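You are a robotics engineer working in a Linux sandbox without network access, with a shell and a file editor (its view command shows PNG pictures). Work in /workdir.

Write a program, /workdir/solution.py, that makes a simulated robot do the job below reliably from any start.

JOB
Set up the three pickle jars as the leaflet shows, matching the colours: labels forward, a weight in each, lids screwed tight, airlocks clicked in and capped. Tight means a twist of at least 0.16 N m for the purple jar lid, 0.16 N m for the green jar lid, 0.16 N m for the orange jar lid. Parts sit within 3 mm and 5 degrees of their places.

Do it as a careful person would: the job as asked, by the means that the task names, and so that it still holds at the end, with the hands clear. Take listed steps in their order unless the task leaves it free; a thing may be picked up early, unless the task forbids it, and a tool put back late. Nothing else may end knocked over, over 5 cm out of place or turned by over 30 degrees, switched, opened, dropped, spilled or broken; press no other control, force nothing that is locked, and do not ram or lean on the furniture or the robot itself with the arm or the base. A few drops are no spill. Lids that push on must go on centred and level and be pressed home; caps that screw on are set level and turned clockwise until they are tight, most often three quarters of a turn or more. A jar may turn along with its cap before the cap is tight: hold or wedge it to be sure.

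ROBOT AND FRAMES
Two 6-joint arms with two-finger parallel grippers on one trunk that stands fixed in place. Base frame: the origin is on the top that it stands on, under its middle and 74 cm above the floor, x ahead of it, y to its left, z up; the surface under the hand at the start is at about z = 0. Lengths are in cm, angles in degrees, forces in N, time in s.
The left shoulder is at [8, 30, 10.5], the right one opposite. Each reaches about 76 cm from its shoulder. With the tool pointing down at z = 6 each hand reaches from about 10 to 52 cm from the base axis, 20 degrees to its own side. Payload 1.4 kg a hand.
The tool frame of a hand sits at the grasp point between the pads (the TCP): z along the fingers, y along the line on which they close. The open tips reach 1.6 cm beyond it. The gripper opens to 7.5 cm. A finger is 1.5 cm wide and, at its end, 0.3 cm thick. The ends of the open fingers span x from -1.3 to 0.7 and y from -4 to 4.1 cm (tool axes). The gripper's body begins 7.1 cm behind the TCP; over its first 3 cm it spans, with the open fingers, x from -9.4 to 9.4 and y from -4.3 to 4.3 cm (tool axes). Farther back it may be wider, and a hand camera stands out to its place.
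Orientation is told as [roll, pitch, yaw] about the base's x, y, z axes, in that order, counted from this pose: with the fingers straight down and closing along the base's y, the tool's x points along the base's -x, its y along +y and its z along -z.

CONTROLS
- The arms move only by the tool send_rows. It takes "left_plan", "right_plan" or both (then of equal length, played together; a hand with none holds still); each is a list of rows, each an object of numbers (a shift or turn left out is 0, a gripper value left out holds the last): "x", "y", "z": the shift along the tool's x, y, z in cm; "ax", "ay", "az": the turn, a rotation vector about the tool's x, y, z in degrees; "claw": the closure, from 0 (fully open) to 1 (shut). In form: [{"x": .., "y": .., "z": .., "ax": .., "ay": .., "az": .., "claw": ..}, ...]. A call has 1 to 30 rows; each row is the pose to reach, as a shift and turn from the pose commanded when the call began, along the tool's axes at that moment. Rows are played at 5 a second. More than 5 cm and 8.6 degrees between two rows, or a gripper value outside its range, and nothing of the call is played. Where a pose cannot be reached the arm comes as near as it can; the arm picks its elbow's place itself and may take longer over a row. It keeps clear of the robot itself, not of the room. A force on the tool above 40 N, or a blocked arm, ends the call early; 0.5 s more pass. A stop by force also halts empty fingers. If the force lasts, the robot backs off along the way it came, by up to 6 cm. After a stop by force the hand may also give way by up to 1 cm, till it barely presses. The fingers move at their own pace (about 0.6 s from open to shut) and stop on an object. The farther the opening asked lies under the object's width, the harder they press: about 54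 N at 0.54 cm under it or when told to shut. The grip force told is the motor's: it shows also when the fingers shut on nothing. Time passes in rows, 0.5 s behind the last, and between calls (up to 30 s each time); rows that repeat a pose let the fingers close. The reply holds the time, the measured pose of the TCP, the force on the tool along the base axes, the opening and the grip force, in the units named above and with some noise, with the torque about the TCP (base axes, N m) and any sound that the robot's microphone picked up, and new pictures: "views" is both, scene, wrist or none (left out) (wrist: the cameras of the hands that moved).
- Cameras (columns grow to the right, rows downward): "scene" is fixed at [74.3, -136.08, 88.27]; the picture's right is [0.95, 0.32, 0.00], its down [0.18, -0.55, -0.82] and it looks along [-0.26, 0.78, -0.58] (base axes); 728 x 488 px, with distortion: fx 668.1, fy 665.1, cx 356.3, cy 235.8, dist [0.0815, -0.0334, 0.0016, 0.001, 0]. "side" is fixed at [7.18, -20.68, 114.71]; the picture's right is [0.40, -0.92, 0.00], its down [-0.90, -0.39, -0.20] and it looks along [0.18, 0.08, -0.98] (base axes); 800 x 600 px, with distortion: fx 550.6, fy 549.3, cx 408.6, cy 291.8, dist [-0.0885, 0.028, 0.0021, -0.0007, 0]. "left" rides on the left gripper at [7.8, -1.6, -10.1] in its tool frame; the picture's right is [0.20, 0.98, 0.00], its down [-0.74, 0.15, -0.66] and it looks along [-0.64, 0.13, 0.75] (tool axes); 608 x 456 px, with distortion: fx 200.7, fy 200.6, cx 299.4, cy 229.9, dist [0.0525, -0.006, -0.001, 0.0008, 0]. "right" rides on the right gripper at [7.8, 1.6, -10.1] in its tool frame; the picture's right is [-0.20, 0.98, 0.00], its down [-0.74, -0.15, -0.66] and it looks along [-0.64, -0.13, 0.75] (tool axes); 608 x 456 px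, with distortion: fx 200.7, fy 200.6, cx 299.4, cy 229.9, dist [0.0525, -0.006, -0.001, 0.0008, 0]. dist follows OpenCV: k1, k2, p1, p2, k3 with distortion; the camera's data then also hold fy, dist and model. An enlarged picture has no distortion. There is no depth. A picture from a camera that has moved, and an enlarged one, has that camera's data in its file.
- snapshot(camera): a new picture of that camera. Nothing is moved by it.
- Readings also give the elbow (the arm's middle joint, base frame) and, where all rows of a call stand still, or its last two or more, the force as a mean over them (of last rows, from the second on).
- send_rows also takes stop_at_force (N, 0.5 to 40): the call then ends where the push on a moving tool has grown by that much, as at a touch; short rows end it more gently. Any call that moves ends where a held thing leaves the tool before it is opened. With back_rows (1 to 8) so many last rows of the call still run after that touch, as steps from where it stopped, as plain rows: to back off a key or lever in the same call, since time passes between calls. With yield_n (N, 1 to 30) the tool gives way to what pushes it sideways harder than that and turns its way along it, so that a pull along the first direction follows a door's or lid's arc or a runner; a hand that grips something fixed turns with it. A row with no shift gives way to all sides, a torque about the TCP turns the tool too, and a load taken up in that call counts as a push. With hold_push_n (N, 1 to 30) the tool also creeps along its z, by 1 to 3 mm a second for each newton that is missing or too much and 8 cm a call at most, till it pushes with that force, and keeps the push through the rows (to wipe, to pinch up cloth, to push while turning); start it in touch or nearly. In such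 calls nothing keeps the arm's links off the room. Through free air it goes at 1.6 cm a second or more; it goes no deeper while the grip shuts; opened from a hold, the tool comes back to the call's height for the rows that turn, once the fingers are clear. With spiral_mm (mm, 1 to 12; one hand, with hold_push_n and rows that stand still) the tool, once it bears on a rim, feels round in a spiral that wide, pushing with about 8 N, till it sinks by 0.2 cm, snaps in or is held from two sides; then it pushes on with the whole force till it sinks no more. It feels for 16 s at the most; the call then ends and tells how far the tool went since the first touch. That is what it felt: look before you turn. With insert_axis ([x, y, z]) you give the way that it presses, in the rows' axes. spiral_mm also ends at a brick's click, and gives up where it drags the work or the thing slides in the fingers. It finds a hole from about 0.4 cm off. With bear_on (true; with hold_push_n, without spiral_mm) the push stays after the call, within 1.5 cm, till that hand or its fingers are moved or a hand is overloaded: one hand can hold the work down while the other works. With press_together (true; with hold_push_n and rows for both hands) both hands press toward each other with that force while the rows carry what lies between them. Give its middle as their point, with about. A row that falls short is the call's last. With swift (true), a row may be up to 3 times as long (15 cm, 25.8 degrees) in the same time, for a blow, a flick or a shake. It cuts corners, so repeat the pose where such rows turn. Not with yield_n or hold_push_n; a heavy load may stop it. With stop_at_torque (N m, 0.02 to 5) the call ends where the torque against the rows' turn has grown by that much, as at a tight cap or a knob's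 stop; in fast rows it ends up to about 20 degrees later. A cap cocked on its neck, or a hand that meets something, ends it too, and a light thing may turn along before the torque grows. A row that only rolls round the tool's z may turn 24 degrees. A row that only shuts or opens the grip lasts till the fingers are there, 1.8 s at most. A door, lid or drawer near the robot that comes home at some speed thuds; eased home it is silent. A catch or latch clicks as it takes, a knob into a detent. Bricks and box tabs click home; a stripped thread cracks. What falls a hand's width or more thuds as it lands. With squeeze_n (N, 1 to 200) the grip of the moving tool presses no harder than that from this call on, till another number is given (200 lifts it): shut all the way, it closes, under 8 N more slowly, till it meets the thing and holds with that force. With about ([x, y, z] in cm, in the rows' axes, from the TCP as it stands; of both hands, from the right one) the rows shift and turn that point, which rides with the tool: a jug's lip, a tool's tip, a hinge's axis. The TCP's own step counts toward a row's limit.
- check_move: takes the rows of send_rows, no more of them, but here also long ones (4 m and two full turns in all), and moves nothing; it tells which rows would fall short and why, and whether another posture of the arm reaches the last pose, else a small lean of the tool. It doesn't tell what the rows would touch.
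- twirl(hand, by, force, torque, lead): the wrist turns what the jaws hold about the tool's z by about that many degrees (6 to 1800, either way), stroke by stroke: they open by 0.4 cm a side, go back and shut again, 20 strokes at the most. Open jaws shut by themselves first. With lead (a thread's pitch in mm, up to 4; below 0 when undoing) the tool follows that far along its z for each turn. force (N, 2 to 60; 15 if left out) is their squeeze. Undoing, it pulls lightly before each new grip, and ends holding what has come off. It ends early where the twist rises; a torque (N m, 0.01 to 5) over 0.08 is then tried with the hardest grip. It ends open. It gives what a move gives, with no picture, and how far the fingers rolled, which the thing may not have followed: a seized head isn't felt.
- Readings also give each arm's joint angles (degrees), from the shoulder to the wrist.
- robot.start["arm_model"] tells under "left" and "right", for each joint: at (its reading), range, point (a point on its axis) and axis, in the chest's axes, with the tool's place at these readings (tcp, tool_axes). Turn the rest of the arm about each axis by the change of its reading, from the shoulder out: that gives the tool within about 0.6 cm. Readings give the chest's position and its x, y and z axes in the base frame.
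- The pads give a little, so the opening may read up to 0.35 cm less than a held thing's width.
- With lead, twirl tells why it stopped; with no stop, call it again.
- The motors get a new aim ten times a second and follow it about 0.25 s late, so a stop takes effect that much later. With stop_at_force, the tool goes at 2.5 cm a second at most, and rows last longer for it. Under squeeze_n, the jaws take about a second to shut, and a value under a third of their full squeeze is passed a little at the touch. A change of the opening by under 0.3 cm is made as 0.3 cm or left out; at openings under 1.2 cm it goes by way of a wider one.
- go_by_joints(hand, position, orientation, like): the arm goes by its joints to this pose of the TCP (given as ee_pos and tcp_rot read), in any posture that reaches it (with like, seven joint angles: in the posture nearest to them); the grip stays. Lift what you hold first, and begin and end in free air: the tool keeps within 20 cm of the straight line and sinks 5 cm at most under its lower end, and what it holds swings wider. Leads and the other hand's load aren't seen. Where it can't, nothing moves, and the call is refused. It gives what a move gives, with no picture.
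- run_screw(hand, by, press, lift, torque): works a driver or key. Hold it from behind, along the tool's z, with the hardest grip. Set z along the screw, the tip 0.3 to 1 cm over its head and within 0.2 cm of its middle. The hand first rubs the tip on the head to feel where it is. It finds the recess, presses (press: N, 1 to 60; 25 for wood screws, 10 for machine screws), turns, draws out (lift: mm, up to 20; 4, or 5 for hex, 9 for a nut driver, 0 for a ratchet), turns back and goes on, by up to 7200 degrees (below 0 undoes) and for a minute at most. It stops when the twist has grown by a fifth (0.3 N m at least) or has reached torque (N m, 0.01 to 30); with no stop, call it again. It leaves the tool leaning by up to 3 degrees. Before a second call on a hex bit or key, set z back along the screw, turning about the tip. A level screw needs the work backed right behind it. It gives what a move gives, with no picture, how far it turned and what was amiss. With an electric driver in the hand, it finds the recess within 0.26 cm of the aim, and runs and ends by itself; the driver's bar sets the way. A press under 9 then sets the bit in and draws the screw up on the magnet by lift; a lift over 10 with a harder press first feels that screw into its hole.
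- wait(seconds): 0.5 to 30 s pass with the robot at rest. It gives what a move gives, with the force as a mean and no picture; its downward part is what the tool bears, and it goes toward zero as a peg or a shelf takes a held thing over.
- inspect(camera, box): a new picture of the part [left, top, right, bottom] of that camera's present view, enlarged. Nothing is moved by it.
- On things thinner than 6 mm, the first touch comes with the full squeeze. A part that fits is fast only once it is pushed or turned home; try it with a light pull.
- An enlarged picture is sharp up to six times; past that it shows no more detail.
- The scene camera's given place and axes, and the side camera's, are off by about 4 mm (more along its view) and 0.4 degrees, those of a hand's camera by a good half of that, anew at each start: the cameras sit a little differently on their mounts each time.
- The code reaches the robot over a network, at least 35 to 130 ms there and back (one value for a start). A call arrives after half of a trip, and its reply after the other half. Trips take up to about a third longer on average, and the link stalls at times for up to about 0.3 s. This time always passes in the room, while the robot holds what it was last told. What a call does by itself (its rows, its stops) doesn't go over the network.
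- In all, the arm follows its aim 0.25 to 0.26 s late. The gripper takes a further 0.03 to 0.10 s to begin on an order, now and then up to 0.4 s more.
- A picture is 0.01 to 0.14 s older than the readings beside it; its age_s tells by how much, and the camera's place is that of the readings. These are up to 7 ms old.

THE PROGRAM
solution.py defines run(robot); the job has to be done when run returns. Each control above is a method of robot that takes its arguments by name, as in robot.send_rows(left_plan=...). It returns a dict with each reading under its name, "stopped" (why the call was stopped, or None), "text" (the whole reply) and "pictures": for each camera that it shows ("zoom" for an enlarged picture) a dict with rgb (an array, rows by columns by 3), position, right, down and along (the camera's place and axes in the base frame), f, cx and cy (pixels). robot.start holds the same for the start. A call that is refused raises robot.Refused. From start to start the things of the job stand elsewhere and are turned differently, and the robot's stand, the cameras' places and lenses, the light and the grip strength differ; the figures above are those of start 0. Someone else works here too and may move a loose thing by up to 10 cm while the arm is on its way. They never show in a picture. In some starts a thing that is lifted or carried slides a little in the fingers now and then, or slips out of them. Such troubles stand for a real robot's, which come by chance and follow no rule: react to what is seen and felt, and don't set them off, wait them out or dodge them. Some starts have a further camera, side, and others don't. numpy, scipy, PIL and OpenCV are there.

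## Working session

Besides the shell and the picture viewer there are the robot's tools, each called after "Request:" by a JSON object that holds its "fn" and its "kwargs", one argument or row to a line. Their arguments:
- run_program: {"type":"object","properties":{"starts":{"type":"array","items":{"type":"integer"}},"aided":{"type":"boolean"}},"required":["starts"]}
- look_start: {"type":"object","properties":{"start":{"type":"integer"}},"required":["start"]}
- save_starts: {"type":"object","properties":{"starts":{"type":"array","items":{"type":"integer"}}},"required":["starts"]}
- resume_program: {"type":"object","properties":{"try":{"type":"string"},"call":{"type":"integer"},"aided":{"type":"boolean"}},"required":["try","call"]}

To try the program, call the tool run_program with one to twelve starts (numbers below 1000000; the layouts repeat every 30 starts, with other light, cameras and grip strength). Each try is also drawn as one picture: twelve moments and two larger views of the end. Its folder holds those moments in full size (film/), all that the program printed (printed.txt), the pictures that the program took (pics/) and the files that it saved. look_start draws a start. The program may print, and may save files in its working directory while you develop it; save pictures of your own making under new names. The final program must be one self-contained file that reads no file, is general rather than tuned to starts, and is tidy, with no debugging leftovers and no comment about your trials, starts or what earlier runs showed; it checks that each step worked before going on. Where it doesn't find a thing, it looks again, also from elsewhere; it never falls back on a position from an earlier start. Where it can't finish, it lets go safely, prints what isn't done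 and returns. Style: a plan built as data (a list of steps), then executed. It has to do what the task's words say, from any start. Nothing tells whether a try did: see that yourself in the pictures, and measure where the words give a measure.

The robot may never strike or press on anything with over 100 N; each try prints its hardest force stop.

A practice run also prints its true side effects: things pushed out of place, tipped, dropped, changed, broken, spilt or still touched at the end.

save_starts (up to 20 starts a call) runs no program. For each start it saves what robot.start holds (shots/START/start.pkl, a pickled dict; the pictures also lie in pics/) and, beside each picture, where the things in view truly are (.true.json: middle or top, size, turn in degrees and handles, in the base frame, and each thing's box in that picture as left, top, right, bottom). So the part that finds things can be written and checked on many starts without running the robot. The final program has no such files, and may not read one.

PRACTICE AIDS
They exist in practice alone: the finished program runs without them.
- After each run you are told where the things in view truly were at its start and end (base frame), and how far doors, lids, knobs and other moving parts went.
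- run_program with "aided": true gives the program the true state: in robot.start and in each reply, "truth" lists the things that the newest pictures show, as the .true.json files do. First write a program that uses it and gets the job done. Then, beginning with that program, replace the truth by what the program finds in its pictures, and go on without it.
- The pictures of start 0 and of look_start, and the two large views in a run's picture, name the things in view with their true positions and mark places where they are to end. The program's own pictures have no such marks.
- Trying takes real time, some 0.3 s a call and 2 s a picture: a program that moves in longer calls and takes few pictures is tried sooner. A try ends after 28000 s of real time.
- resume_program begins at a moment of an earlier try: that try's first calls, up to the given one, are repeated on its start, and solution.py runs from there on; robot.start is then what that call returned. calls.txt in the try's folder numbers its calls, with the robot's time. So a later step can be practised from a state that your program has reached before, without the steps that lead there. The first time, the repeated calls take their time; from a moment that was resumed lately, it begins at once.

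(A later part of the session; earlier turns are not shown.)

```bash
cd /workdir; cat src/j_handling.py; cat src/h_bench.py
```

```text
# ---------------------------------------------------------------- taking things up and bringing them somewhere

SQUEEZE = {'jar': 50, 'weight': 40, 'lid': 40, 'airlock': 40, 'cap': 20, 'stand': 40}
TIPPING = {'jar': 0, 'weight': 48, 'lid': 15, 'cap': 15}  # a lean from which a part safely drops onto its foot


class Handler(Finder):
    def __init__(self, robot):
        super().__init__(robot)
        self.under_way = []  # things for which others are being cleared away

    def among(self, things):
        """For each arm, the solids that it has to keep clear of among these things."""
        return {arm: self.solids(arm, things) for arm in self.arms.values()}

    def rests(self, thing, others, tilt=None):
        """Poses, by spot and yaw, amid the things and so on the table, at the spots where a thing has room."""
        amid = cv2.convexHull(np.float32([other.middle[:2] for other in self.things] + [base[:2] for base in BASES.values()]))
        spots = np.array([spot for spot in grid(np.arange(8, 70, 4), np.arange(-72, 72, 4))
                          if cv2.pointPolygonTest(amid, tuple(spot), True) > 0])
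        poses = resting(thing, spots, np.arange(0, 360, 30.0), tilt)
        room = room_round(thing, poses, ROBOT_SOLIDS + solids_of(others + self.homes))
        return poses[np.argsort(-room.max(1))[:max(12, (room.max(1) > 3.5).sum())]]

    def next_move(self, thing, goals, extras, others):
        """The next move that brings a thing nearer to one of the goals among these other things, or None."""
        return cheapest_move(thing, goals, extras, self.rests(thing, others), self.among(others))

    def bring(self, thing, goals, extras):
        """Take a thing up so that it can go to one of the goals. Returns the move that has begun."""
        for _ in range(30):
            self.review(thing)
            if thing.kind == 'jar' and not thing.upset:
                self.read_label(thing)
            move = self.next_move(thing, goals, extras, self.besides(thing))
            if move is None:
                self.get_at(thing, goals, extras)
            elif self.pick(thing, move):
                if move.final:
                    return move
                self.put_down(move.arm, move.end[None])
        raise Trouble(f'the {thing} could not be taken up')

    def shift(self, thing, goals, extras=0.0):
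        """Put a thing on the table at one of the goals."""
        move = self.bring(thing, goals, np.reshape(extras, (-1, 1)))
        self.put_down(move.arm, move.end[None])

    def approach(self, arm, thing, hover, opening):
        """Go to a pose over a thing and measure it. Returns its pose, or None if it lies otherwise than planned."""
        self.engage(arm)
        arm.set_opening(opening)
        self.travel(arm, hover)
        return self.sight(arm, thing, 1.0)

    def sight(self, arm, thing, doubt):
        """The pose of a thing under the hand, or None if it lies otherwise than was thought."""
        before = thing.pose @ frame(thing.shape.middle * Z)
        seen = self.measure(arm, thing, doubt)
        if seen is None:
            arm.shunned.append(arm.tool)
            self.lose(thing)
        change = between(before, thing.pose @ frame(thing.shape.middle * Z))
        if norm(change[:3]) < 1.0 and norm(change[3:]) < 6:
            return None if thing.labels.argmax() else seen
        thing.labels = 0.5 * thing.labels
        return None

    def take(self, arm, thing, pose, grasp, squeeze):
        """Come down on a thing that lies at this pose, and shut the fingers on it."""
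        arm.settle(moved(pose @ grasp, 0.5 * Z), 0.4)
        arm.settle(pose @ grasp, 0.15)
        arm.grip(thing, squeeze, width_for(thing, grasp))
        arm.held, arm.hold = thing, np.linalg.inv(arm.tool) @ pose
        arm.hold[1, 3] -= place(arm.hold @ grasp @ frame(Z))[1]
        arm.first_hold = arm.hold

    def pick(self, thing, move):
        """Take a thing and lift it. False if that has to be planned anew."""
        arm, rise = move.arm, rise_for(thing, move.grasp)
        thing.pose = move.start
        seen = self.approach(arm, thing, moved(move.tools[0], rise), opening_for(thing, move.grasp))
        if seen is None:
            return False
        with contextlib.suppress(Trouble):
            arm.settle(moved(seen @ move.grasp, rise), 0.2)
        seen = self.sight(arm, thing, 0.5)
        if seen is None:
            return False
        lying = thing.pose
        with arm.trying(lying @ move.grasp):
            self.take(arm, thing, seen, move.grasp, SQUEEZE[thing.kind])
        arm.withdraw(3 * Z)
        self.measure_held(arm)
        shift, turn = slide(arm.first_hold, arm.hold)
        if shift > 1.0 or turn > 12:
            if thing.points(lying)[:, 2].min() > RACK_TOP - 0.5:
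                self.set_aside(arm)
            else:
                self.touch_down(arm, lying)
        return arm.held is not None

    def easiest(self, arm, ends, extras=0.0):
        """Of these poses, the one to which the arm best brings its load as that sits in the fingers."""
        grasp = np.linalg.inv(arm.hold)
        tools, solids, opening = ends @ grasp, self.solids(arm), opening_for(arm.held, grasp)
        costs = extras + hardship(arm, tools, opening, solids, 0.1) + 0.3 * hardship(arm, moved(tools, 3 * Z), opening, solids, 0.1)
        if not np.isfinite(costs.min()):
            raise Askew(f'the {arm.held} sits too askew in the fingers')
        return ends[costs.argmin()]

    def carry(self, arm, ends, height, extras=0.0):
        """Bring the load to a height over the easiest of these poses, which is returned."""
        end = self.easiest(arm, ends, extras)
        self.travel(arm, moved(end @ np.linalg.inv(arm.hold), height * Z))
        self.measure_held(arm)
        return self.easiest(arm, end[None])

    def lower(self, arm, pose, height, tolerance):
        """Bring the load to a height over a pose close by."""
        arm.settle(moved(pose @ np.linalg.inv(arm.hold), height * Z), tolerance)

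    def let_go(self, arm):
        arm.check_load()
        thing = arm.held
        thing.pose, arm.held = arm.load, None
        arm.release(min(FULLY_OPEN, arm.opening + (0.75 if thing.kind == 'weight' else 1.65)))
        arm.withdraw(rise_for(thing, np.linalg.inv(arm.hold)))

    def put_down(self, arm, ends, extras=0.0):
        try:
            end = self.carry(arm, ends, 3, extras)
        except Askew:
            arm.hold = arm.first_hold
            end = self.easiest(arm, ends, extras)
            self.travel(arm, moved(end @ np.linalg.inv(arm.hold), 4 * Z))
        self.touch_down(arm, end)

    def touch_down(self, arm, end):
        """Lower the load until it rests on the table at about this pose, and let it go."""
        thing = arm.held
        with contextlib.suppress(Trouble):
            self.lower(arm, end, 0.7, 0.25)
        arm.check_load()
        arm.press(2)
        self.let_go(arm)
        tips = thing.kind in ROUND and 12 < lean(end) < 60
        thing.pose = frame(place(end) * [1, 1, 0]) if tips else end
        self.sight(arm, thing, 1.0)

    def set_aside(self, arm):
        """Put the load down at a free spot close by."""
        thing = arm.held
        rests = self.rests(thing, self.besides(thing)).reshape(-1, 4, 4)
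        room = room_round(thing, rests, self.solids(arm))
        self.put_down(arm, rests, np.where(room < 0.5, np.inf, 3 * ramp(room, 3.5, 0) + 0.03 * norm(place(rests) - place(arm.tool))))

    def set_upright(self):
        """Turn the parts that have fallen over back onto their feet; those on their heads by way of their sides."""
        for thing in self.things * 2:
            if thing.upset:
                tilt = 90 if lean(thing.pose) > 150 else TIPPING[thing.kind]
                rests = self.rests(thing, self.besides(thing), tilt).reshape(-1, 4, 4)
                self.shift(thing, rests, 0.03 * norm(place(rests) - thing.middle))

    def recover(self):
        """After trouble, get both hands empty and clear of things."""
        for arm in self.arms.values():
            arm.take(self.robot.wait(seconds=0.5))
            if arm.has_lost_load:
                self.forget(arm.held)
                arm.held = None
            elif arm.gripping and not arm.held and arm.opening > 0.5:
                arm.set_opening(arm.opening + 1.6)
            self.rise(arm)
            if arm.held:
                self.measure_held(arm)
                self.set_aside(arm)

    def get_at(self, thing, goals, extras):
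        """Drag a thing that cannot be taken up where it lies, or clear away something that is in the way."""
        ends = np.array([thing.middle, place(goals[0])])
        near = sorted((other for other in self.besides(thing, *self.under_way) if other.loose),
                      key=lambda other: min(solid.distance(ends).min() for solid in other.solids()))
        for away in [[]] + [[other] for other in near[:5]] + [near[:count] for count in (2, 3, 5, len(near))]:
            others = self.besides(thing, *away)
            action = away and self.next_move(thing, goals, extras, others) or cheapest_drag(thing, self.among(others))
            if action:
                return self.clear_for(thing, action, away) if away else self.drag(thing, action)
        self.forget(thing)
        raise Trouble(f'the {thing} is out of reach')

    def clear_for(self, thing, action, blockers):
        """Set aside the one of the blockers that is most in the way of an action."""
        arm, tools = action.arm, action.tools
        needed = np.concatenate([carried(tools, hand_balls(arm.hand, FULLY_OPEN)), arm_balls(arm.hand, backward(arm.hand, tools))], 1)
        needed = np.vstack([*needed, as_balls(thing.points())])
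        blocker = min(blockers, key=lambda other: clearance(needed, other.solids(), 20))
        rests = self.rests(blocker, self.besides(blocker)).reshape(-1, 4, 4)
        gaps = np.array([clearance(needed, blocker.solids(rest), 6) for rest in rests])
        if blocker.kind == 'stand':
            gaps[rests[:, :3, 0] @ self.homes[0].pose[:3, 0] < 0.2] = 0
        self.under_way.append(thing)
        try:
            self.shift(blocker, rests, np.where(gaps < 2, np.inf, 6 - gaps + 0.03 * norm(place(rests) - blocker.middle)))
        finally:
            self.under_way.pop()

    def drag(self, thing, drag):
        arm = drag.arm
        seen = self.approach(arm, thing, drag.tools[1], 0)
        if seen is None:
            return
        hook = moved(drag.hook, thing.middle * [1, 1, 0] + (place(seen) - place(thing.pose)))
        arm.settle(moved(hook, 0.6 * Z), 0.3)
        arm.press(2)
        arm.move(moved(arm.tool, drag.pull), 0.3, **arm.pushing(2))
        arm.withdraw(4 * Z)
        for pose in moved(thing.pose, np.outer((1, 0.5, 0), drag.gain)):
            thing.pose = pose
            if self.measure(arm, thing, 1.5) is not None:
                return
        self.lose(thing)


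# ---------------------------------------------------------------- the work top: what is where, and getting about

PARKING = 20
# The quality of a fit from which a thing counts as seen where it is expected.
SEEN = {'jar': 0.33, 'weight': 0.5, 'lid': 0.42, 'airlock': 0.3, 'cap': 0.45, 'rack': 0.45, 'stand': 0.55, 'leaflet': 0.6}

# Convex point sets that make up the robot's mast: foot, strut, neck and head.
MAST = [rings((4.6, 0), (4.6, 5), (3.2, 9)), np.vstack([rings((1.7, 6)), rings((1.9, 54)) - 15.7 * X]),
        np.vstack([rings((2, 54)) - 15.7 * X, rings((2, 64)) - 13 * X]), grid((-13.5, -8.5), (-5.5, 5.5), (62.5, 68))]


def parked(hand, outward):
    """The tool's pose with the arm drawn in and turned so far away from the other."""
    return forward(hand, np.array([outward if hand == 'left' else -outward, -20, 100, 75, 0, 0.0]))


def wall(pose, distance):
    """A wall that fills the room from a distance along a pose's y on."""
    return block(200, 100, 0, 100).at(pose @ frame((distance + 100) * Y))


def fence_round(points, margin):
    """Walls at a margin round points of the table."""
    corners = cv2.convexHull(np.float32(points[:, :2]))
    corners = np.pad(cv2.approxPolyDP(corners, 3, True)[:, 0], ((0, 0), (0, 1)))
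    return [wall(frame(corner, bearing(corner - onward) * Z), margin) for corner, onward in zip(corners, np.roll(corners, -1, 0))]


class Bench:
    def __init__(self, robot):
        self.robot = robot
        self.calibration = Calibration({})
        self.arms = {hand: Arm(robot, hand, self.calibration) for hand in BASES}
        self.things = []
        self.walls = []
        self.bounds = []  # those of the walls that stay, wherever things are seen later on
        self.unseen = []  # solids that stand in for things not found yet
        self.random = np.random.default_rng(0)

    def find(self, kind, colour=None):
        return [thing for thing in self.things if thing.kind == kind and colour in (None, thing.colour)]

    def besides(self, *things):
        return [other for other in self.things if other not in things]

    def other(self, arm):
        return next(other for other in self.arms.values() if other is not arm)

    def arm_for(self, point):
        """The arm that best takes a look at a point."""
        return min(self.arms.values(), key=lambda arm: norm(point - BASES[arm.hand]) + 25 * (not arm.calibrated))

    def fence_in(self):
        """The room's walls are not measured: the arms stay over the part of the table in use, and before the leaflet's back."""
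        rack, (leaflet,) = self.calibration.rack(), self.find('leaflet')
        rack = rack @ spin(Z, 180 * (to_local(rack, leaflet.middle)[1] < 0))
        known, depth = [thing.middle for thing in self.things], to_local(rack, leaflet.middle)[1] + 11
        for hand, base in BASES.items():
            tools = np.array([read_pose(self.robot.start, hand), parked(hand, PARKING)])
            known += [base + rings((9, 0)), *(place(tool) + rings((5, 0)) for tool in tools)]
            balls = np.vstack([*arm_balls(hand, backward(hand, tools)), *carried(tools, hand_balls(hand, FULLY_OPEN))])
            depth = max(depth, (to_local(rack, balls[:, :3])[:, 1] + balls[:, 3]).max() + 0.5)
        self.bounds = self.bounds or [wall(rack, depth)]
        self.walls = self.bounds + fence_round(np.vstack(known), 13)

    def solids(self, arm, things=None):
        """All that an arm has to keep clear of: as it is now, or among the given things with the other arm parked."""
        other = self.other(arm)
        tool = other.tool if things is None else parked(other.hand, PARKING)
        balls = np.vstack([arm_balls(other.hand, backward(other.hand, tool)), carried(tool, np.array([(-1, 0, -8, 11.0)])),
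                           (*BASES[other.hand], 8.2)])
        return (ROBOT_SOLIDS + self.walls + self.unseen + [drum(radius, -radius, radius).at(frame(middle)) for *middle, radius in balls]
                + solids_of(self.besides(arm.held) if things is None else things))

    def travel(self, arm, goal):
        way = route(arm, goal, self.solids(arm), self.random)
        if way is None:
            arm.shunned.append(goal)
            raise Trouble(f'the {arm.hand} arm has no clear way')
        stopped = arm.follow(way)
        arm.check_load()
        for tolerance in (0.3, 1.0):
            if not stopped and tolerance < norm(place(arm.tool) - place(goal)) < 3:
                stopped = arm.move(goal)
        if stopped or norm(place(arm.tool) - place(goal)) > 1.5:
            arm.shunned.append(goal)
            raise Trouble(f'the {arm.hand} arm did not get there: {stopped}')

    def rise(self, arm):
        """Lift the tool over all that stands near it."""
        near = [thing.points() for thing in self.besides(arm.held) if thing.kind in PARTS and norm(thing.middle - place(arm.tool)) < 15]
        height = max([9.6] + [points[:, 2].max() for points in near]) + 3 + 5 * (arm.held is not None) - place(arm.tool)[2]
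        if height > 0:
            arm.follow(within_limits(arm, line(arm.tool, moved(arm.tool, height * Z))))

    def park(self, arm, outward=PARKING):
        if norm(place(arm.tool) - place(parked(arm.hand, outward))) > 3:
            self.travel(arm, parked(arm.hand, outward))

    def engage(self, arm):
        """Get an arm ready for work: the other one out of the way, and its own errors known."""
        self.park(self.other(arm))
        if not arm.calibrated:
            self.calibrate(arm)

    def viewpoint(self, arm, point, distance, azimuth, tilt):
        """A tool pose with a clear view of a point, about so far ahead of the fingers and pointing about so."""
        heading = bearing(point - BASES[arm.hand])
        azimuths, tilts, distances = grid(heading + np.arange(-120, 121, 15), np.arange(-10, 71, 10),
                                          distance * np.array([1, 0.7, 1.4, 2])).T
        tools = frame(point) @ facing(azimuths, tilts) @ frame(-distances[:, None] * Z)
        solids = self.solids(arm)
        least = 1.5 if arm.calibrated else 3.5
        cost = hardship(arm, tools, arm.opening, solids, least=least, easy=least + 1.5)
        cost += np.abs(wrapped(azimuths - azimuth)) / 25 + np.abs(tilts - tilt) / 15 + 2 * np.abs(np.log(distances / distance))
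        able = np.flatnonzero(np.isfinite(cost))
        if not len(able):
            raise Trouble(f'the {arm.hand} arm cannot get a view of it')
        eyes = place(tools[able] @ self.calibration.mounts[arm.hand])
        rays = point + np.linspace(0.05, 1, 20)[:, None] * (eyes[:, None] - point)
        others = [solid for solid in solids if solid.distance(point) > 1.0]
        cost[able] += 5 * ramp(clearance(np.pad(rays, ((0, 0), (0, 0), (0, 1))), others), 2, 0)
        return tools[cost.argmin()]

    def face(self, arm, point, distance, azimuth=None, tilt=30):
        """Bring an arm's camera to a view of a point, by default from the side of the arm's base."""
        azimuth = bearing(point - BASES[arm.hand]) if azimuth is None else azimuth
        self.travel(arm, self.viewpoint(arm, point, distance, azimuth, tilt))

    def screens(self, thing):
        """All that may hide a thing."""
        screens = MAST + [screen for arm in self.arms.values() for screen in arm.screens()]
        for arm in self.arms.values():
            if arm.held:
                arm.held.pose = arm.load
        for other in self.besides(thing):
            below = thing.pocket and other.pocket == thing.pocket and other.shape.seat < thing.shape.seat
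            if not below and (other.kind not in ('rack', 'stand') or thing.kind == 'stand'):
                points = other.points()
                if other.kind == 'leaflet':
                    points = points[points[:, 2] > 4]
                screens.append(np.maximum(points, [-np.inf, -np.inf, RACK_TOP]) if other.pocket else points)
        return screens

    def view(self, eye, thing, points=None):
        """A view of a thing from an arm or a fixed camera; if points are given, enlarged to their part of the picture."""
        view = eye.look(points)
        view.screens = self.screens(thing)
        return view

    def sight_rack(self, arm):
        """The rack's pose as the arm has to aim at it from here, or None; each sighting improves the calibration."""
        rack, = self.find('rack')
        view = self.view(arm, rack)
        local = self.calibration.learn(arm.hand, arm.reading, view, rack)
        rack.pose = self.calibration.rack()
        return local

    def calibrate(self, arm):
        """Look at the rack with the wrist in many postures."""
        rack, = self.find('rack')
        sightings = 0
        for along, distance, azimuth, tilt in ((0, 20, 0, 35), (0, 16, -60, 25), (-6, 12, -90, 45), (6, 12, -20, 55),
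                                               (-5, 12, 0, 10), (6, 12, 50, 45), (0, 16, 90, 25), (0, 14, 20, 20)):
            point = place(rack.pose @ frame([along, 0, 2]))
            self.face(arm, point, distance, bearing(point - BASES[arm.hand]) + azimuth, tilt)
            sightings += self.sight_rack(arm) is not None
        if sightings < 4:
            raise Trouble(f'the {arm.hand} hand camera does not make out the rack')
        arm.calibrated = True

    def measure(self, eye, thing, doubt=1.0):
        """Measure a thing that lies within a few times doubt of where it was. Returns its pose as it is seen, or None."""
        middle, points = thing.middle, thing.points()
        view = self.view(eye, thing, points + 1.5 * doubt * np.sign(points - middle))
        turns = doubt * np.linspace(-36, 36, 7) if thing.shape.period > 1 or 30 < lean(thing.pose) < 150 else np.zeros(1)
        poses = spread(turned(thing.pose, np.outer(turns, Z), middle), grid(*2 * [doubt * np.linspace(-2.5, 2.5, 15)], (0,)))
        found = best_of([fit_resting(view, thing, thing.pose, doubt), locate(view, thing, poses, 3, 0.8 * doubt)])
        if found.quality < SEEN[thing.kind] or found.in_sight < 0.25:
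            return None
        if thing.kind == 'jar':
            note_labels(view, thing, found)
        if not thing.pocket:
            thing.pose = found.pose
            thing.pose = moved(found.pose, (middle - thing.middle) * Z)
        return found.pose

    def find_cocked(self, arm, thing):
        """The pose of a part that has caught at a slant on its seat, or None."""
        points = thing.points()
        tilts, ways = grid((12, 24, 36), np.arange(0, 360, 30)).T
        poses = turned(thing.pose, tilts[:, None] * spin(Z, ways)[:, :3, 0], place(thing.pose))
        poses = spread(poses, grid(*2 * [np.linspace(-1.2, 1.2, 7)], (-0.4, 0.2, 0.8)))
        found = locate(self.view(arm, thing, points + 2 * np.sign(points - thing.middle)), thing, poses, 8, 0.8)
        return found.pose if found and found.quality > SEEN[thing.kind] + 0.08 and found.in_sight > 0.45 else None

    def measure_held(self, arm):
        """Measure how the held part sits in the fingers. True if it is seen there."""
        arm.check_load()
        thing = arm.held
        thing.pose = arm.load
        if thing.kind not in PARTS:
            return False
        view = arm.look(thing.points() + np.sign(thing.points() - thing.middle))
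        view.screens = arm.screens()[:4]
        found = fit_held(view, thing, arm.tool, arm.hold, arm.first_hold)
        if found.quality < SEEN[thing.kind]:
            return False
        hold = np.linalg.inv(arm.tool) @ found.pose
        if thing.kind == 'jar':
            note_labels(view, thing, found)
            if max(found.by_piece[-4:]) < 0.5 and (found.quality < 0.55 or slide(arm.hold, hold)[0] < 0.8):
                return False
        thing.pose, arm.hold = found.pose, hold
        return True
```

```bash
cd /workdir; cat src/k_job.py
```

```text
# ---------------------------------------------------------------- the job

# How each part is set on its seat: how high over it the hand stops, the push that follows, how high the part then
# rests, and from what height on it must have caught on the rim.
SETTING = {'jar': (0.5, 3, 0, 0.85), 'weight': (0.3, 1.5, 0, 1.5), 'lid': (1.1, 3, 0.8, 0.94),
           'airlock': (0.25, 0, 0.15, 0.55), 'cap': (0.15, 3, 0, 0.55)}
TWIST = 0.3  # N m; well over the 0.16 that count as tight
THREAD = 700  # about how far a lid turns from resting on its thread to tight
CENTRED = 0.13  # how near to its jar's axis a weight is set
SHIFTED = {'lid': 0.2, 'airlock': 0.27}  # from how far off that axis it is set anew, though this part is on
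ATTEMPTS = 15
BACKED_OFF = frame(-3.5 * Z)
# Where a part is aimed at, from its seat, in one try after another.
GROPING = np.vstack([np.zeros((2, 3)), 0.25 * spin(Z, [0, 180, 60, 240, 120, 300])[:, :3, 0]])


class Job(Handler):
    def __init__(self, robot):
        super().__init__(robot)
        self.reopened = None  # the colour of a jar that is being opened and closed again
        self.flaws = {}  # for each colour, what has been done, but not as well as asked

    def entries(self, thing, colour):
        """The poses from which a part goes into its seat."""
        return likenesses(thing, moved(self.seat(thing.kind, colour), (thing.shape.entry + 0.5) * Z))

    def order(self):
        """The pockets, beginning with the one that the others would stand in front of."""
        return sorted(COLOURS, key=lambda colour: -min(norm(place(self.seat('jar', colour)) - base) for base in BASES.values()))

    def in_its_turn(self, thing, colour):
        """The other things as they will stand when a part's turn comes."""
        turns = list(itertools.product(PARTS, self.order()))
        before = turns[:turns.index((thing.kind, colour))]
        return ([Thing(kind, pocket, self.seat(kind, pocket), pocket) for kind, pocket in before]
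                + [other for other in self.besides(thing) if (other.kind, other.colour) not in before
                   and other.kind not in ('stand', *PARTS[:PARTS.index(thing.kind)])] + self.homes)

    def lay_out(self):
        """Fetch the parts that would be hard to reach once the jars stand in the rack."""
        for thing in sorted((thing for thing in self.things if thing.kind in PARTS and thing.loose),
                            key=lambda thing: min(norm(thing.middle - base) for base in BASES.values())):
            colour = thing.colour or self.order()[-1]
            solids = self.among(self.in_its_turn(thing, colour))
            if taking_cost(thing, solids) < 5:
                continue
            rests = self.rests(thing, self.besides(thing))
            parking = {arm: grasp_costs(arm, thing, rests.reshape(-1, 4, 4), solids[arm]) for arm in solids}
            ending = {arm: grasp_costs(arm, thing, self.entries(thing, colour), solids[arm]) + fitting_costs(thing) for arm in solids}
            self.shift(thing, rests.reshape(-1, 4, 4), onward_costs(thing, rests, parking, ending))

    def aim(self, arm, kind, colour):
        """A seat as the arm has to aim at it from here, and how surely: 2 by the part under it, 1 by the rack, else 0."""
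        rack, off = self.sight_rack(arm), None
        seat = self.seat(kind, colour) if rack is None else rack @ frame([self.pockets[colour], 0, SHAPES[kind].seat])
        if kind == 'lid' and arm.held:
            off = self.neck_offset(arm, self.fitted('jar', colour), seat)
        elif kind in ('airlock', 'cap') and place(arm.camera)[2] > SHAPES['lid'].seat + 3.3:
            lid = self.measure(arm, self.fitted('lid', colour), 0.4)
            if lid is not None and lean(lid) < 3:
                off = place(lid) + (SHAPES[kind].seat - SHAPES['lid'].seat) * Z - place(seat)
        if off is not None and norm(off[:2]) < 0.6 and abs(off[2]) < 0.7:
            return moved(seat, off), 2
        return seat, int(rack is not None)

    def neck_offset(self, arm, jar, seat):
        """How far from a lid's seat the neck of its jar is seen, or None. Along the view that counts by half."""
        down = frame((jar.shape.seat - SHAPES['lid'].seat) * Z)
        view = self.view(arm, jar, apply(seat, rings((3.5, -3), (3.5, 3))))
        glass = best_of(fit(view, jar, start, freedom(start, place(seat), np.eye(3), [0.25, 0.25, 0.1], [0.5, 0.5, 2]))
                        for start in moved(seat @ down, GROPING[1:]))
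        off = (place(glass.pose @ np.linalg.inv(down)) - place(seat)) * [1, 1, 0]
        ray = unit((place(seat) - place(view.pose)) * [1, 1, 0])
        return off - ray * (off @ ray) / 2 if glass.quality > 0.5 and glass.in_sight > 0.1 else None

    def line_up(self, arm, colour, entry, offset):
        """Bring the load close over its seat, turned like the entry pose. Returns the pose that it is to sink to."""
        thing = arm.held
        turn = bearing(entry[:3, 0]) - bearing(self.seat(thing.kind, colour)[:3, 0])
        too_low = thing.shape.seat + 4.5 - place(arm.camera)[2]  # seen edge-on, a seat's distance is unsure
        if too_low > 0:
            with contextlib.suppress(Trouble):
                arm.settle(moved(arm.tool, too_low * Z), 0.4)
        aims = []
        for tolerance in (0.15, 0.1):
            aims.insert(0, self.aim(arm, thing.kind, colour))
            seat = moved(swung(max(aims, key=lambda aim: aim[1])[0], turn), offset)
            self.lower(arm, seat, thing.shape.entry + 0.6, tolerance)
            self.measure_held(arm)
        if thing.labels.argmax():
            raise Trouble(f'the label of the {thing} is not in front')
        self.lower(arm, seat, thing.shape.entry + 0.3, 0.07)
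        return seat

    def sink(self, arm, seat):
        """Lower the load into its seat. False if it has come down on the rim, or beside it."""
        height, push, _, caught = SETTING[arm.held.kind]
        if arm.held.kind in ROUND:
            arm.squeeze(LIGHT)
        with contextlib.suppress(Trouble):
            self.lower(arm, seat, height, 0.07 if arm.held.kind == 'weight' else 0.2)
            if push:
                arm.press(push)
        arm.check_load()
        if arm.held.kind == 'airlock' and not self.is_over(place(arm.load), arm.held.colour, 0.8):
            return False
        return place(arm.load)[2] - place(seat)[2] < caught

    def insert(self, arm, colour):
        """Bring the load to its seat and sink it in. Returns the seat as the arm sees it."""
        entry = self.carry(arm, self.entries(arm.held, colour), 1.5)
        for offset in GROPING:
            seat = self.line_up(arm, colour, entry, offset)
            if self.sink(arm, seat):
                return moved(seat, -offset)
            arm.withdraw(1.5 * Z)
            self.measure_held(arm)
        raise Trouble(f'the {arm.held} does not go in')

    def put_in(self, kind, colour):
        """Set a part on its seat, unless it is there."""
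        if self.fitted(kind, colour):
            return
        parts = [thing for thing in self.find(kind) if thing.loose and thing.colour in (None, colour)]
        in_the_way = [thing for thing in parts if self.is_over(thing.middle, colour, 3)]
        thing = min(in_the_way or parts, key=lambda thing: taking_cost(thing, self.among(self.besides(thing))))
        arm = self.bring(thing, self.entries(thing, colour), fitting_costs(thing)).arm
        snaps, rest = arm.snaps, SETTING[kind][2] * Z
        try:
            seat = self.insert(arm, colour)
            self.let_go(arm)
        except Slipped:
            if kind == 'jar' or not self.is_over(place(arm.load), colour, 4):
                raise
            seat, arm.held = self.seat(kind, colour), None  # it may have fallen onto its seat
            arm.withdraw(thing.shape.rise * Z)
        thing.pose, thing.pocket, thing.clicked = moved(self.seat(kind, colour), rest), colour, arm.snaps > snaps
        self.confirm(arm, thing, moved(seat, rest))

    def confirm(self, arm, thing, expected):
        """Check that a part that has been let go stands at its place; in doubt, from other sides too."""
        astray = []
        for turn in (None, 0, 50, -50):
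            if turn is not None:
                self.face(arm, thing.middle, 8, bearing(thing.middle - BASES[arm.hand]) + turn)
                expected = thing.pose
            seen = self.measure(arm, thing, 0.5)
            seen = self.find_cocked(arm, thing) if seen is None else seen
            if seen is not None:
                off = place(seen) - place(expected)
                level = lean(seen) < (4 if thing.kind in ('jar', 'cap') else 7)
                if norm(off[:2]) < (1.3 if thing.kind == 'weight' else 0.45) and abs(off[2]) < 0.6 and level:
                    return
                astray.append(seen)
            if len(astray) == 2:
                break
        if not astray:
            self.lose(thing)
        thing.pose, thing.pocket = astray[-1], None
        raise Trouble(f'the {thing} does not sit right')

    def reach_over(self, thing, height, tilts, opening):
        """Get an arm close to gripping a fitted part at a height, by the easiest of the tilts, the first being liked best.

        Returns the arm, the gripping pose, and where the part is seen.
        """
        azimuths, slants = grid(AZIMUTHS, np.maximum(tilts, thing.shape.steepest)).T
        choices = frame(place(thing.pose) + height * Z) @ facing(azimuths, slants) @ frame(-Z)
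        solids = self.among(self.besides(thing, self.fitted('jar', thing.pocket)))
        costs = {arm: hardship(arm, np.stack([choices, choices @ BACKED_OFF], 1), opening, solids[arm]) @ [1, 0.3]
                 + np.abs(slants - tilts[0]) / 15 + 3 * (not arm.calibrated) for arm in solids}
        arm = min(costs, key=lambda arm: costs[arm].min())
        if not np.isfinite(costs[arm].min()):
            raise Trouble(f'the {thing} is out of reach')
        tool = choices[costs[arm].argmin()]
        self.engage(arm)
        arm.set_opening(opening)
        self.travel(arm, tool @ BACKED_OFF)
        seen = self.measure(arm, thing, 0.5)
        if seen is None:
            arm.shunned.append(tool)
            self.confirm(arm, thing, thing.pose)
            raise Trouble(f'the {thing} cannot be made out from this side')
        return arm, tool, seen

    def off_centre(self, arm, weight):
        """Where a weight is seen, and how far from the axis of its jar; that is None unless both are made out."""
        jar, points = self.fitted('jar', weight.pocket), weight.points()
        view = self.view(arm, weight, points + 0.75 * np.sign(points - weight.middle))
        disc = best_of(fit(view, weight, start, freedom(start, place(start), np.eye(3), [0.25, 0.25, 0.1], [0.5] * 3),
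                           (20, 10, 6, 4, 3)) for start in moved(weight.pose, GROPING[1:]))
        view.screens.append(weight.points(disc.pose))
        shift = place(disc.pose) - place(weight.pose)
        starts = moved(jar.pose, [shift, shift * Z])
        glass = best_of(fit(view, jar, start, freedom(start, place(disc.pose), np.eye(3), [0.25, 0.25, 0.05], [1, 1, 2]))
                        for start in starts)
        axis = place(glass.pose @ frame((weight.shape.seat - jar.shape.seat + 0.45) * Z))
        sure = min(disc.quality, glass.quality) > 0.5
        return place(disc.pose), view.offset(place(disc.pose @ frame(0.45 * Z)), axis) if sure else None

    def put_weight_in(self, colour):
        """Put a weight in a jar. It has play there, so it is taken anew and set right until it lies in the middle."""
        self.put_in('weight', colour)
        weight = self.fitted('weight', colour)
        arm, tool, _ = self.reach_over(weight, weight.shape.grip_z + 0.2, (22, 17, 27, 32, 40), 2.2)
        grasp, swerve = np.linalg.inv(weight.pose) @ tool, np.zeros(3)
        for count in range(5):
            seen, off = self.off_centre(arm, weight)
            if off is None or not CENTRED + 0.015 * count < norm(off) < 0.9:
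                return
            swerve += 0.6 * off * (count > 0)
            seat, _ = self.aim(arm, 'weight', colour)
            pose = moved(weight.pose, [*seen[:2], place(seat)[2]] - place(weight.pose))
            with arm.trying(tool):
                arm.settle(moved(pose @ grasp, 1.5 * Z), 0.1)
                self.take(arm, weight, pose, grasp, LIGHT)
            self.sink(arm, moved(pose, -off - swerve))
            self.let_go(arm)
            weight.pose = self.seat('weight', colour)

    def stroke(self, arm, lid, point):
        """The tool poses of the longest clockwise turn about a point on the lid."""
        azimuths = bearing(point - BASES[arm.hand]) + np.arange(60, -61, -5)
        strokes = []
        for tilt in np.maximum((20, 25, 15, 30, 35, 40, 45), lid.shape.steepest):
            tools = frame(point) @ facing(azimuths, tilt) @ frame(-Z)
            easy = hardship(arm, tools, FULLY_OPEN, self.solids(arm, self.besides(lid))) < 3
            strokes += [tools[list(run)] for fine, run in itertools.groupby(range(len(tools)), easy.__getitem__) if fine]
        longest = max(strokes, key=lambda tools: min(len(tools), 19), default=())
        if len(longest) < 5:
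            raise Trouble(f'there is no room to turn the {lid}')
        return longest

    def turn_lid(self, lid, way):
        """Turn a lid stroke by stroke: down until it resists twice at the start of a stroke (way 1), or up till it is free (-1).

        The grip is light while the lid runs easily. Returns the arm.
        """
        arm, _, seen = self.reach_over(lid, lid.shape.grip_z, (20, 30, 40), FULLY_OPEN)
        point, first, stops = place(seen) + lid.shape.grip_z * Z, lid.turned, 0
        tools = self.stroke(arm, lid, point)[::way]
        self.travel(arm, within_limits(arm, tools[0] @ BACKED_OFF))
        while True:
            if lid.turned > first + 2 * THREAD or stops > 3:
                raise Trouble(f'the {lid} does not turn as it should')
            sunk = SETTING['lid'][2] * np.diff(np.clip([first, lid.turned], 0, THREAD)) / THREAD
            arm.settle(moved(tools[0], -sunk * Z), 0.15)
            arm.grip(lid, LIGHT)
            if stops or lid.turned > THREAD or way < 0 and lid.turned == first:
                arm.squeeze(30)
            start = arm.tool
            turns = turned(start, np.outer(-5 * way * np.arange(1, len(tools)), Z), point)
            stopped = arm.follow(turns, stop_at_torque=TWIST if way > 0 else 5 * TWIST, **arm.pushing(3))
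            angle = norm(between(start, arm.tool)[3:])
            lid.turned += way * angle
            stops = stops + 1 if 'torque' in (stopped or '') and angle < 20 else 0
            arm.release(7.2)
            if stops == 2 and way > 0 or lid.turned < -90:
                break
            arm.follow(np.array([*turns[:int(angle / 5)][::-1], start]))
        arm.withdraw(lid.shape.rise * Z)
        lid.pose = moved(self.seat('lid', lid.pocket), (way < 0) * SETTING['lid'][2] * Z)
        return arm

    def take_lid_off(self, colour):
        lid, = self.find('lid', colour)
        if lid.pocket:
            self.turn_lid(lid, -1)
            lid.pocket, lid.turned = None, 0.0
        if place(lid.pose)[2] > POCKET_FLOOR + SHAPES['jar'].grip_z:
            rests = self.rests(lid, self.besides(lid)).reshape(-1, 4, 4)
            self.shift(lid, rests, 0.03 * norm(place(rests) - lid.middle))

    def screw_lid(self, colour):
        self.put_in('lid', colour)
        lid = self.fitted('lid', colour)
        arm = self.turn_lid(lid, 1)
        self.confirm(arm, lid, self.aim(arm, 'lid', colour)[0])

    def has_shifted(self, colour, limit):
        """Whether a weight lies more than so far from the axis of its closed jar, as it is seen through the glass."""
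        weight, lid = self.fitted('weight', colour), self.fitted('lid', colour)
        points = np.vstack([weight.points(), lid.points()])
        arm = self.arm_for(weight.middle)
        self.engage(arm)
        stiffness, pull, sightings = np.eye(2) / 0.4 ** 2, np.zeros(2), 0
        for turn in (-50, 50, 0, -25, 25):
            self.face(arm, weight.middle, 7, bearing(weight.middle - BASES[arm.hand]) + turn, 40)
            view = self.view(arm, lid, points + np.sign(points - weight.middle))
            top = best_of(fit_resting(view, lid, moved(lid.pose, shift), 0.3) for shift in GROPING[1:])
            view.screens.append(lid.points(top.pose))
            due = frame(place(top.pose) + (weight.shape.seat - lid.shape.seat) * Z)
            disc = best_of(fit(view, weight, start, freedom(start, place(start), np.eye(3), [0.25, 0.25, 0.05], [0.3] * 3),
                               (10, 6, 4, 3)) for start in moved(due, GROPING[1:]))
            if top.quality > 0.25 and disc.quality > SEEN['weight']:
                ray = unit(place(due) - place(view.pose))
                sureness = spin(Z, bearing(ray))[:2, :2] * [ray[2] ** 2 / 0.025, 1 / 0.05]  # along the view, and across it
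                sureness *= ramp(disc.quality, 0.35, 0.75)  # a poor fit may lie on a glare in the glass
                stiffness += sureness @ sureness.T
                pull += sureness @ sureness.T @ view.offset(place(disc.pose), place(due))[:2]
                sightings += 1
            beyond = norm(np.linalg.solve(stiffness, pull)) - limit
            if sightings >= 2 and beyond < -0.06 or sightings >= 3 and beyond > 0.1:
                break
        return beyond > 0

    def reopen(self, colour):
        """Open a jar, set its weight right and close it again. An airlock that is clicked in stays in the lid."""
        self.reopened = colour
        self.riding += [airlock for airlock in self.find('airlock', colour) if airlock.clicked]
        self.things = self.besides(*self.riding)
        lid, = self.find('lid', colour)
        lid.topped = bool(self.riding)
        self.take_lid_off(colour)
        self.put_weight_in(colour)
        self.screw_lid(colour)
        self.things += self.riding
        self.reopened, self.riding, lid.topped = None, [], False

    def check_weight(self, last_part, colour):
        """Set a weight right, if it has shifted while the last part went on."""
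        for count in itertools.count():
            if self.reopened != colour and not self.has_shifted(colour, SHIFTED[last_part] + 0.02 * count):
                self.flaws.pop(colour, None)
                return
            if count == 3:
                self.flaws[colour] = f'The weight in the {colour} jar does not stay in the middle.'
                return
            self.reopen(colour)

    def click_airlock(self, colour):
        """Set the airlock into its grommet, take it anew from above and press it home."""
        self.put_in('airlock', colour)
        airlock = self.fitted('airlock', colour)
        if airlock.clicked:
            return
        opening = airlock.shape.grip_width + PLAY['airlock']
        arm, tool, seen = self.reach_over(airlock, 5.6, (15, 10, 20, 30, 40), opening)
        with arm.trying(tool):
            arm.settle(moved(tool, place(seen @ frame(5.6 * Z)) - place(airlock.pose) - 5.6 * Z), 0.1)
            arm.grip(airlock, LIGHT)
            arm.squeeze(200)
            snaps = arm.snaps
            arm.bear_down(32)
            airlock.clicked = arm.snaps > snaps
            arm.release(opening)
            arm.withdraw(3 * Z)
            if not airlock.clicked:
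                raise Trouble(f'the {airlock} has not clicked')
        airlock.pose = self.seat('airlock', colour)

    def put_stand_back(self):
        """Put the airlock stand back, if it has been set aside or pushed."""
        for stand, home in zip(self.find('stand'), self.homes):
            change = between(home.pose, stand.pose)
            if norm(change[:3]) > 3 or norm(change[3:]) > 18:
                self.shift(stand, home.pose[None])

    def check_stand(self):
        """Look at the airlock stand anew, and put it back if need be."""
        self.clear_hands()
        for stand in self.find('stand'):
            self.things.remove(stand)
            if not self.seek_large('stand', self.cameras) and any(self.measure(eye, stand) is not None for eye in self.cameras):
                self.things.append(stand)
        if self.homes and not any(self.seek_large('stand', eyes) for eyes in self.poses_to_search_from()):
            raise Trouble('the airlock stand is not in sight')
        self.put_stand_back()

    def empty_hands(self):
        """Set down, straight below, whatever is still held."""
        for arm in self.arms.values():
            if arm.held:
                arm.move(moved(arm.tool, -place(arm.tool)[2] * Z), 0.5, stop_at_force=GENTLE)
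                self.let_go(arm)

    def clear_hands(self):
        for arm in self.arms.values():
            self.park(arm)

    def plan(self):
        """The steps of the job, each as what it is to do and a call that does it."""
        stages = [[('stand the {} jar in its pocket, label forward', self.put_in, 'jar')],
                  [('put a weight in the {} jar', self.put_weight_in)],
                  [('screw the {} lid on', self.screw_lid)],
                  [('see that the weight lies in the middle of the {} jar', self.check_weight, 'lid')],
                  [('click the {} airlock in', self.click_airlock),
                   ('see that the weight still lies in the middle of the {} jar', self.check_weight, 'airlock')],
                  [('cap the {} airlock', self.put_in, 'cap')]]
        return [('bring the parts within reach', self.lay_out),
                ('put the airlock stand back', self.put_stand_back),
                *((text.format(colour), functools.partial(*call, colour))
                  for stage in stages for colour in self.order() for text, *call in stage),
                ('see that the airlock stand is at its place', self.check_stand),
                ('take the hands away', self.clear_hands)]

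    def attempt(self, action):
        """Do a step, anew after any trouble. Returns the last trouble if it stays undone."""
        trouble = None
        for _ in range(ATTEMPTS):
            try:
                if trouble:
                    print(f'Trying anew, because {trouble}.')
                    self.recover()
                if self.arms['right'].calibrated and (trouble or self.missing()):
                    self.search()
                    self.set_upright()
                return action()
            except (Trouble, self.robot.Refused) as error:
                if isinstance(trouble, NotFound) and isinstance(error, NotFound):
                    return error
                trouble = error
        return trouble

    def execute(self, steps):
        """Do the steps in their order. True if all are done."""
        for index, (_, action) in enumerate(steps):
            trouble = self.attempt(action)
            if trouble:
                self.give_up()
                print(f'Stopped, because {trouble}. Not done:', *(text for text, _ in steps[index:]), sep='\n- ')
                return False
        return True

    def give_up(self):
        for action in (self.recover, self.put_stand_back, self.empty_hands, self.clear_hands):
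            with contextlib.suppress(Trouble, self.robot.Refused):
                action()


def run(robot):
    job = Job(robot)
    looking = [('find the rack', job.survey), ('find the parts', job.find_parts), ("read the rack's labels", job.read_rack)]
    if job.execute(looking) and job.execute(job.plan()) and not job.flaws:
        print('The three jars are set up.')
    else:
        print(*job.flaws.values(), 'The job is not finished.', sep='\n')
```

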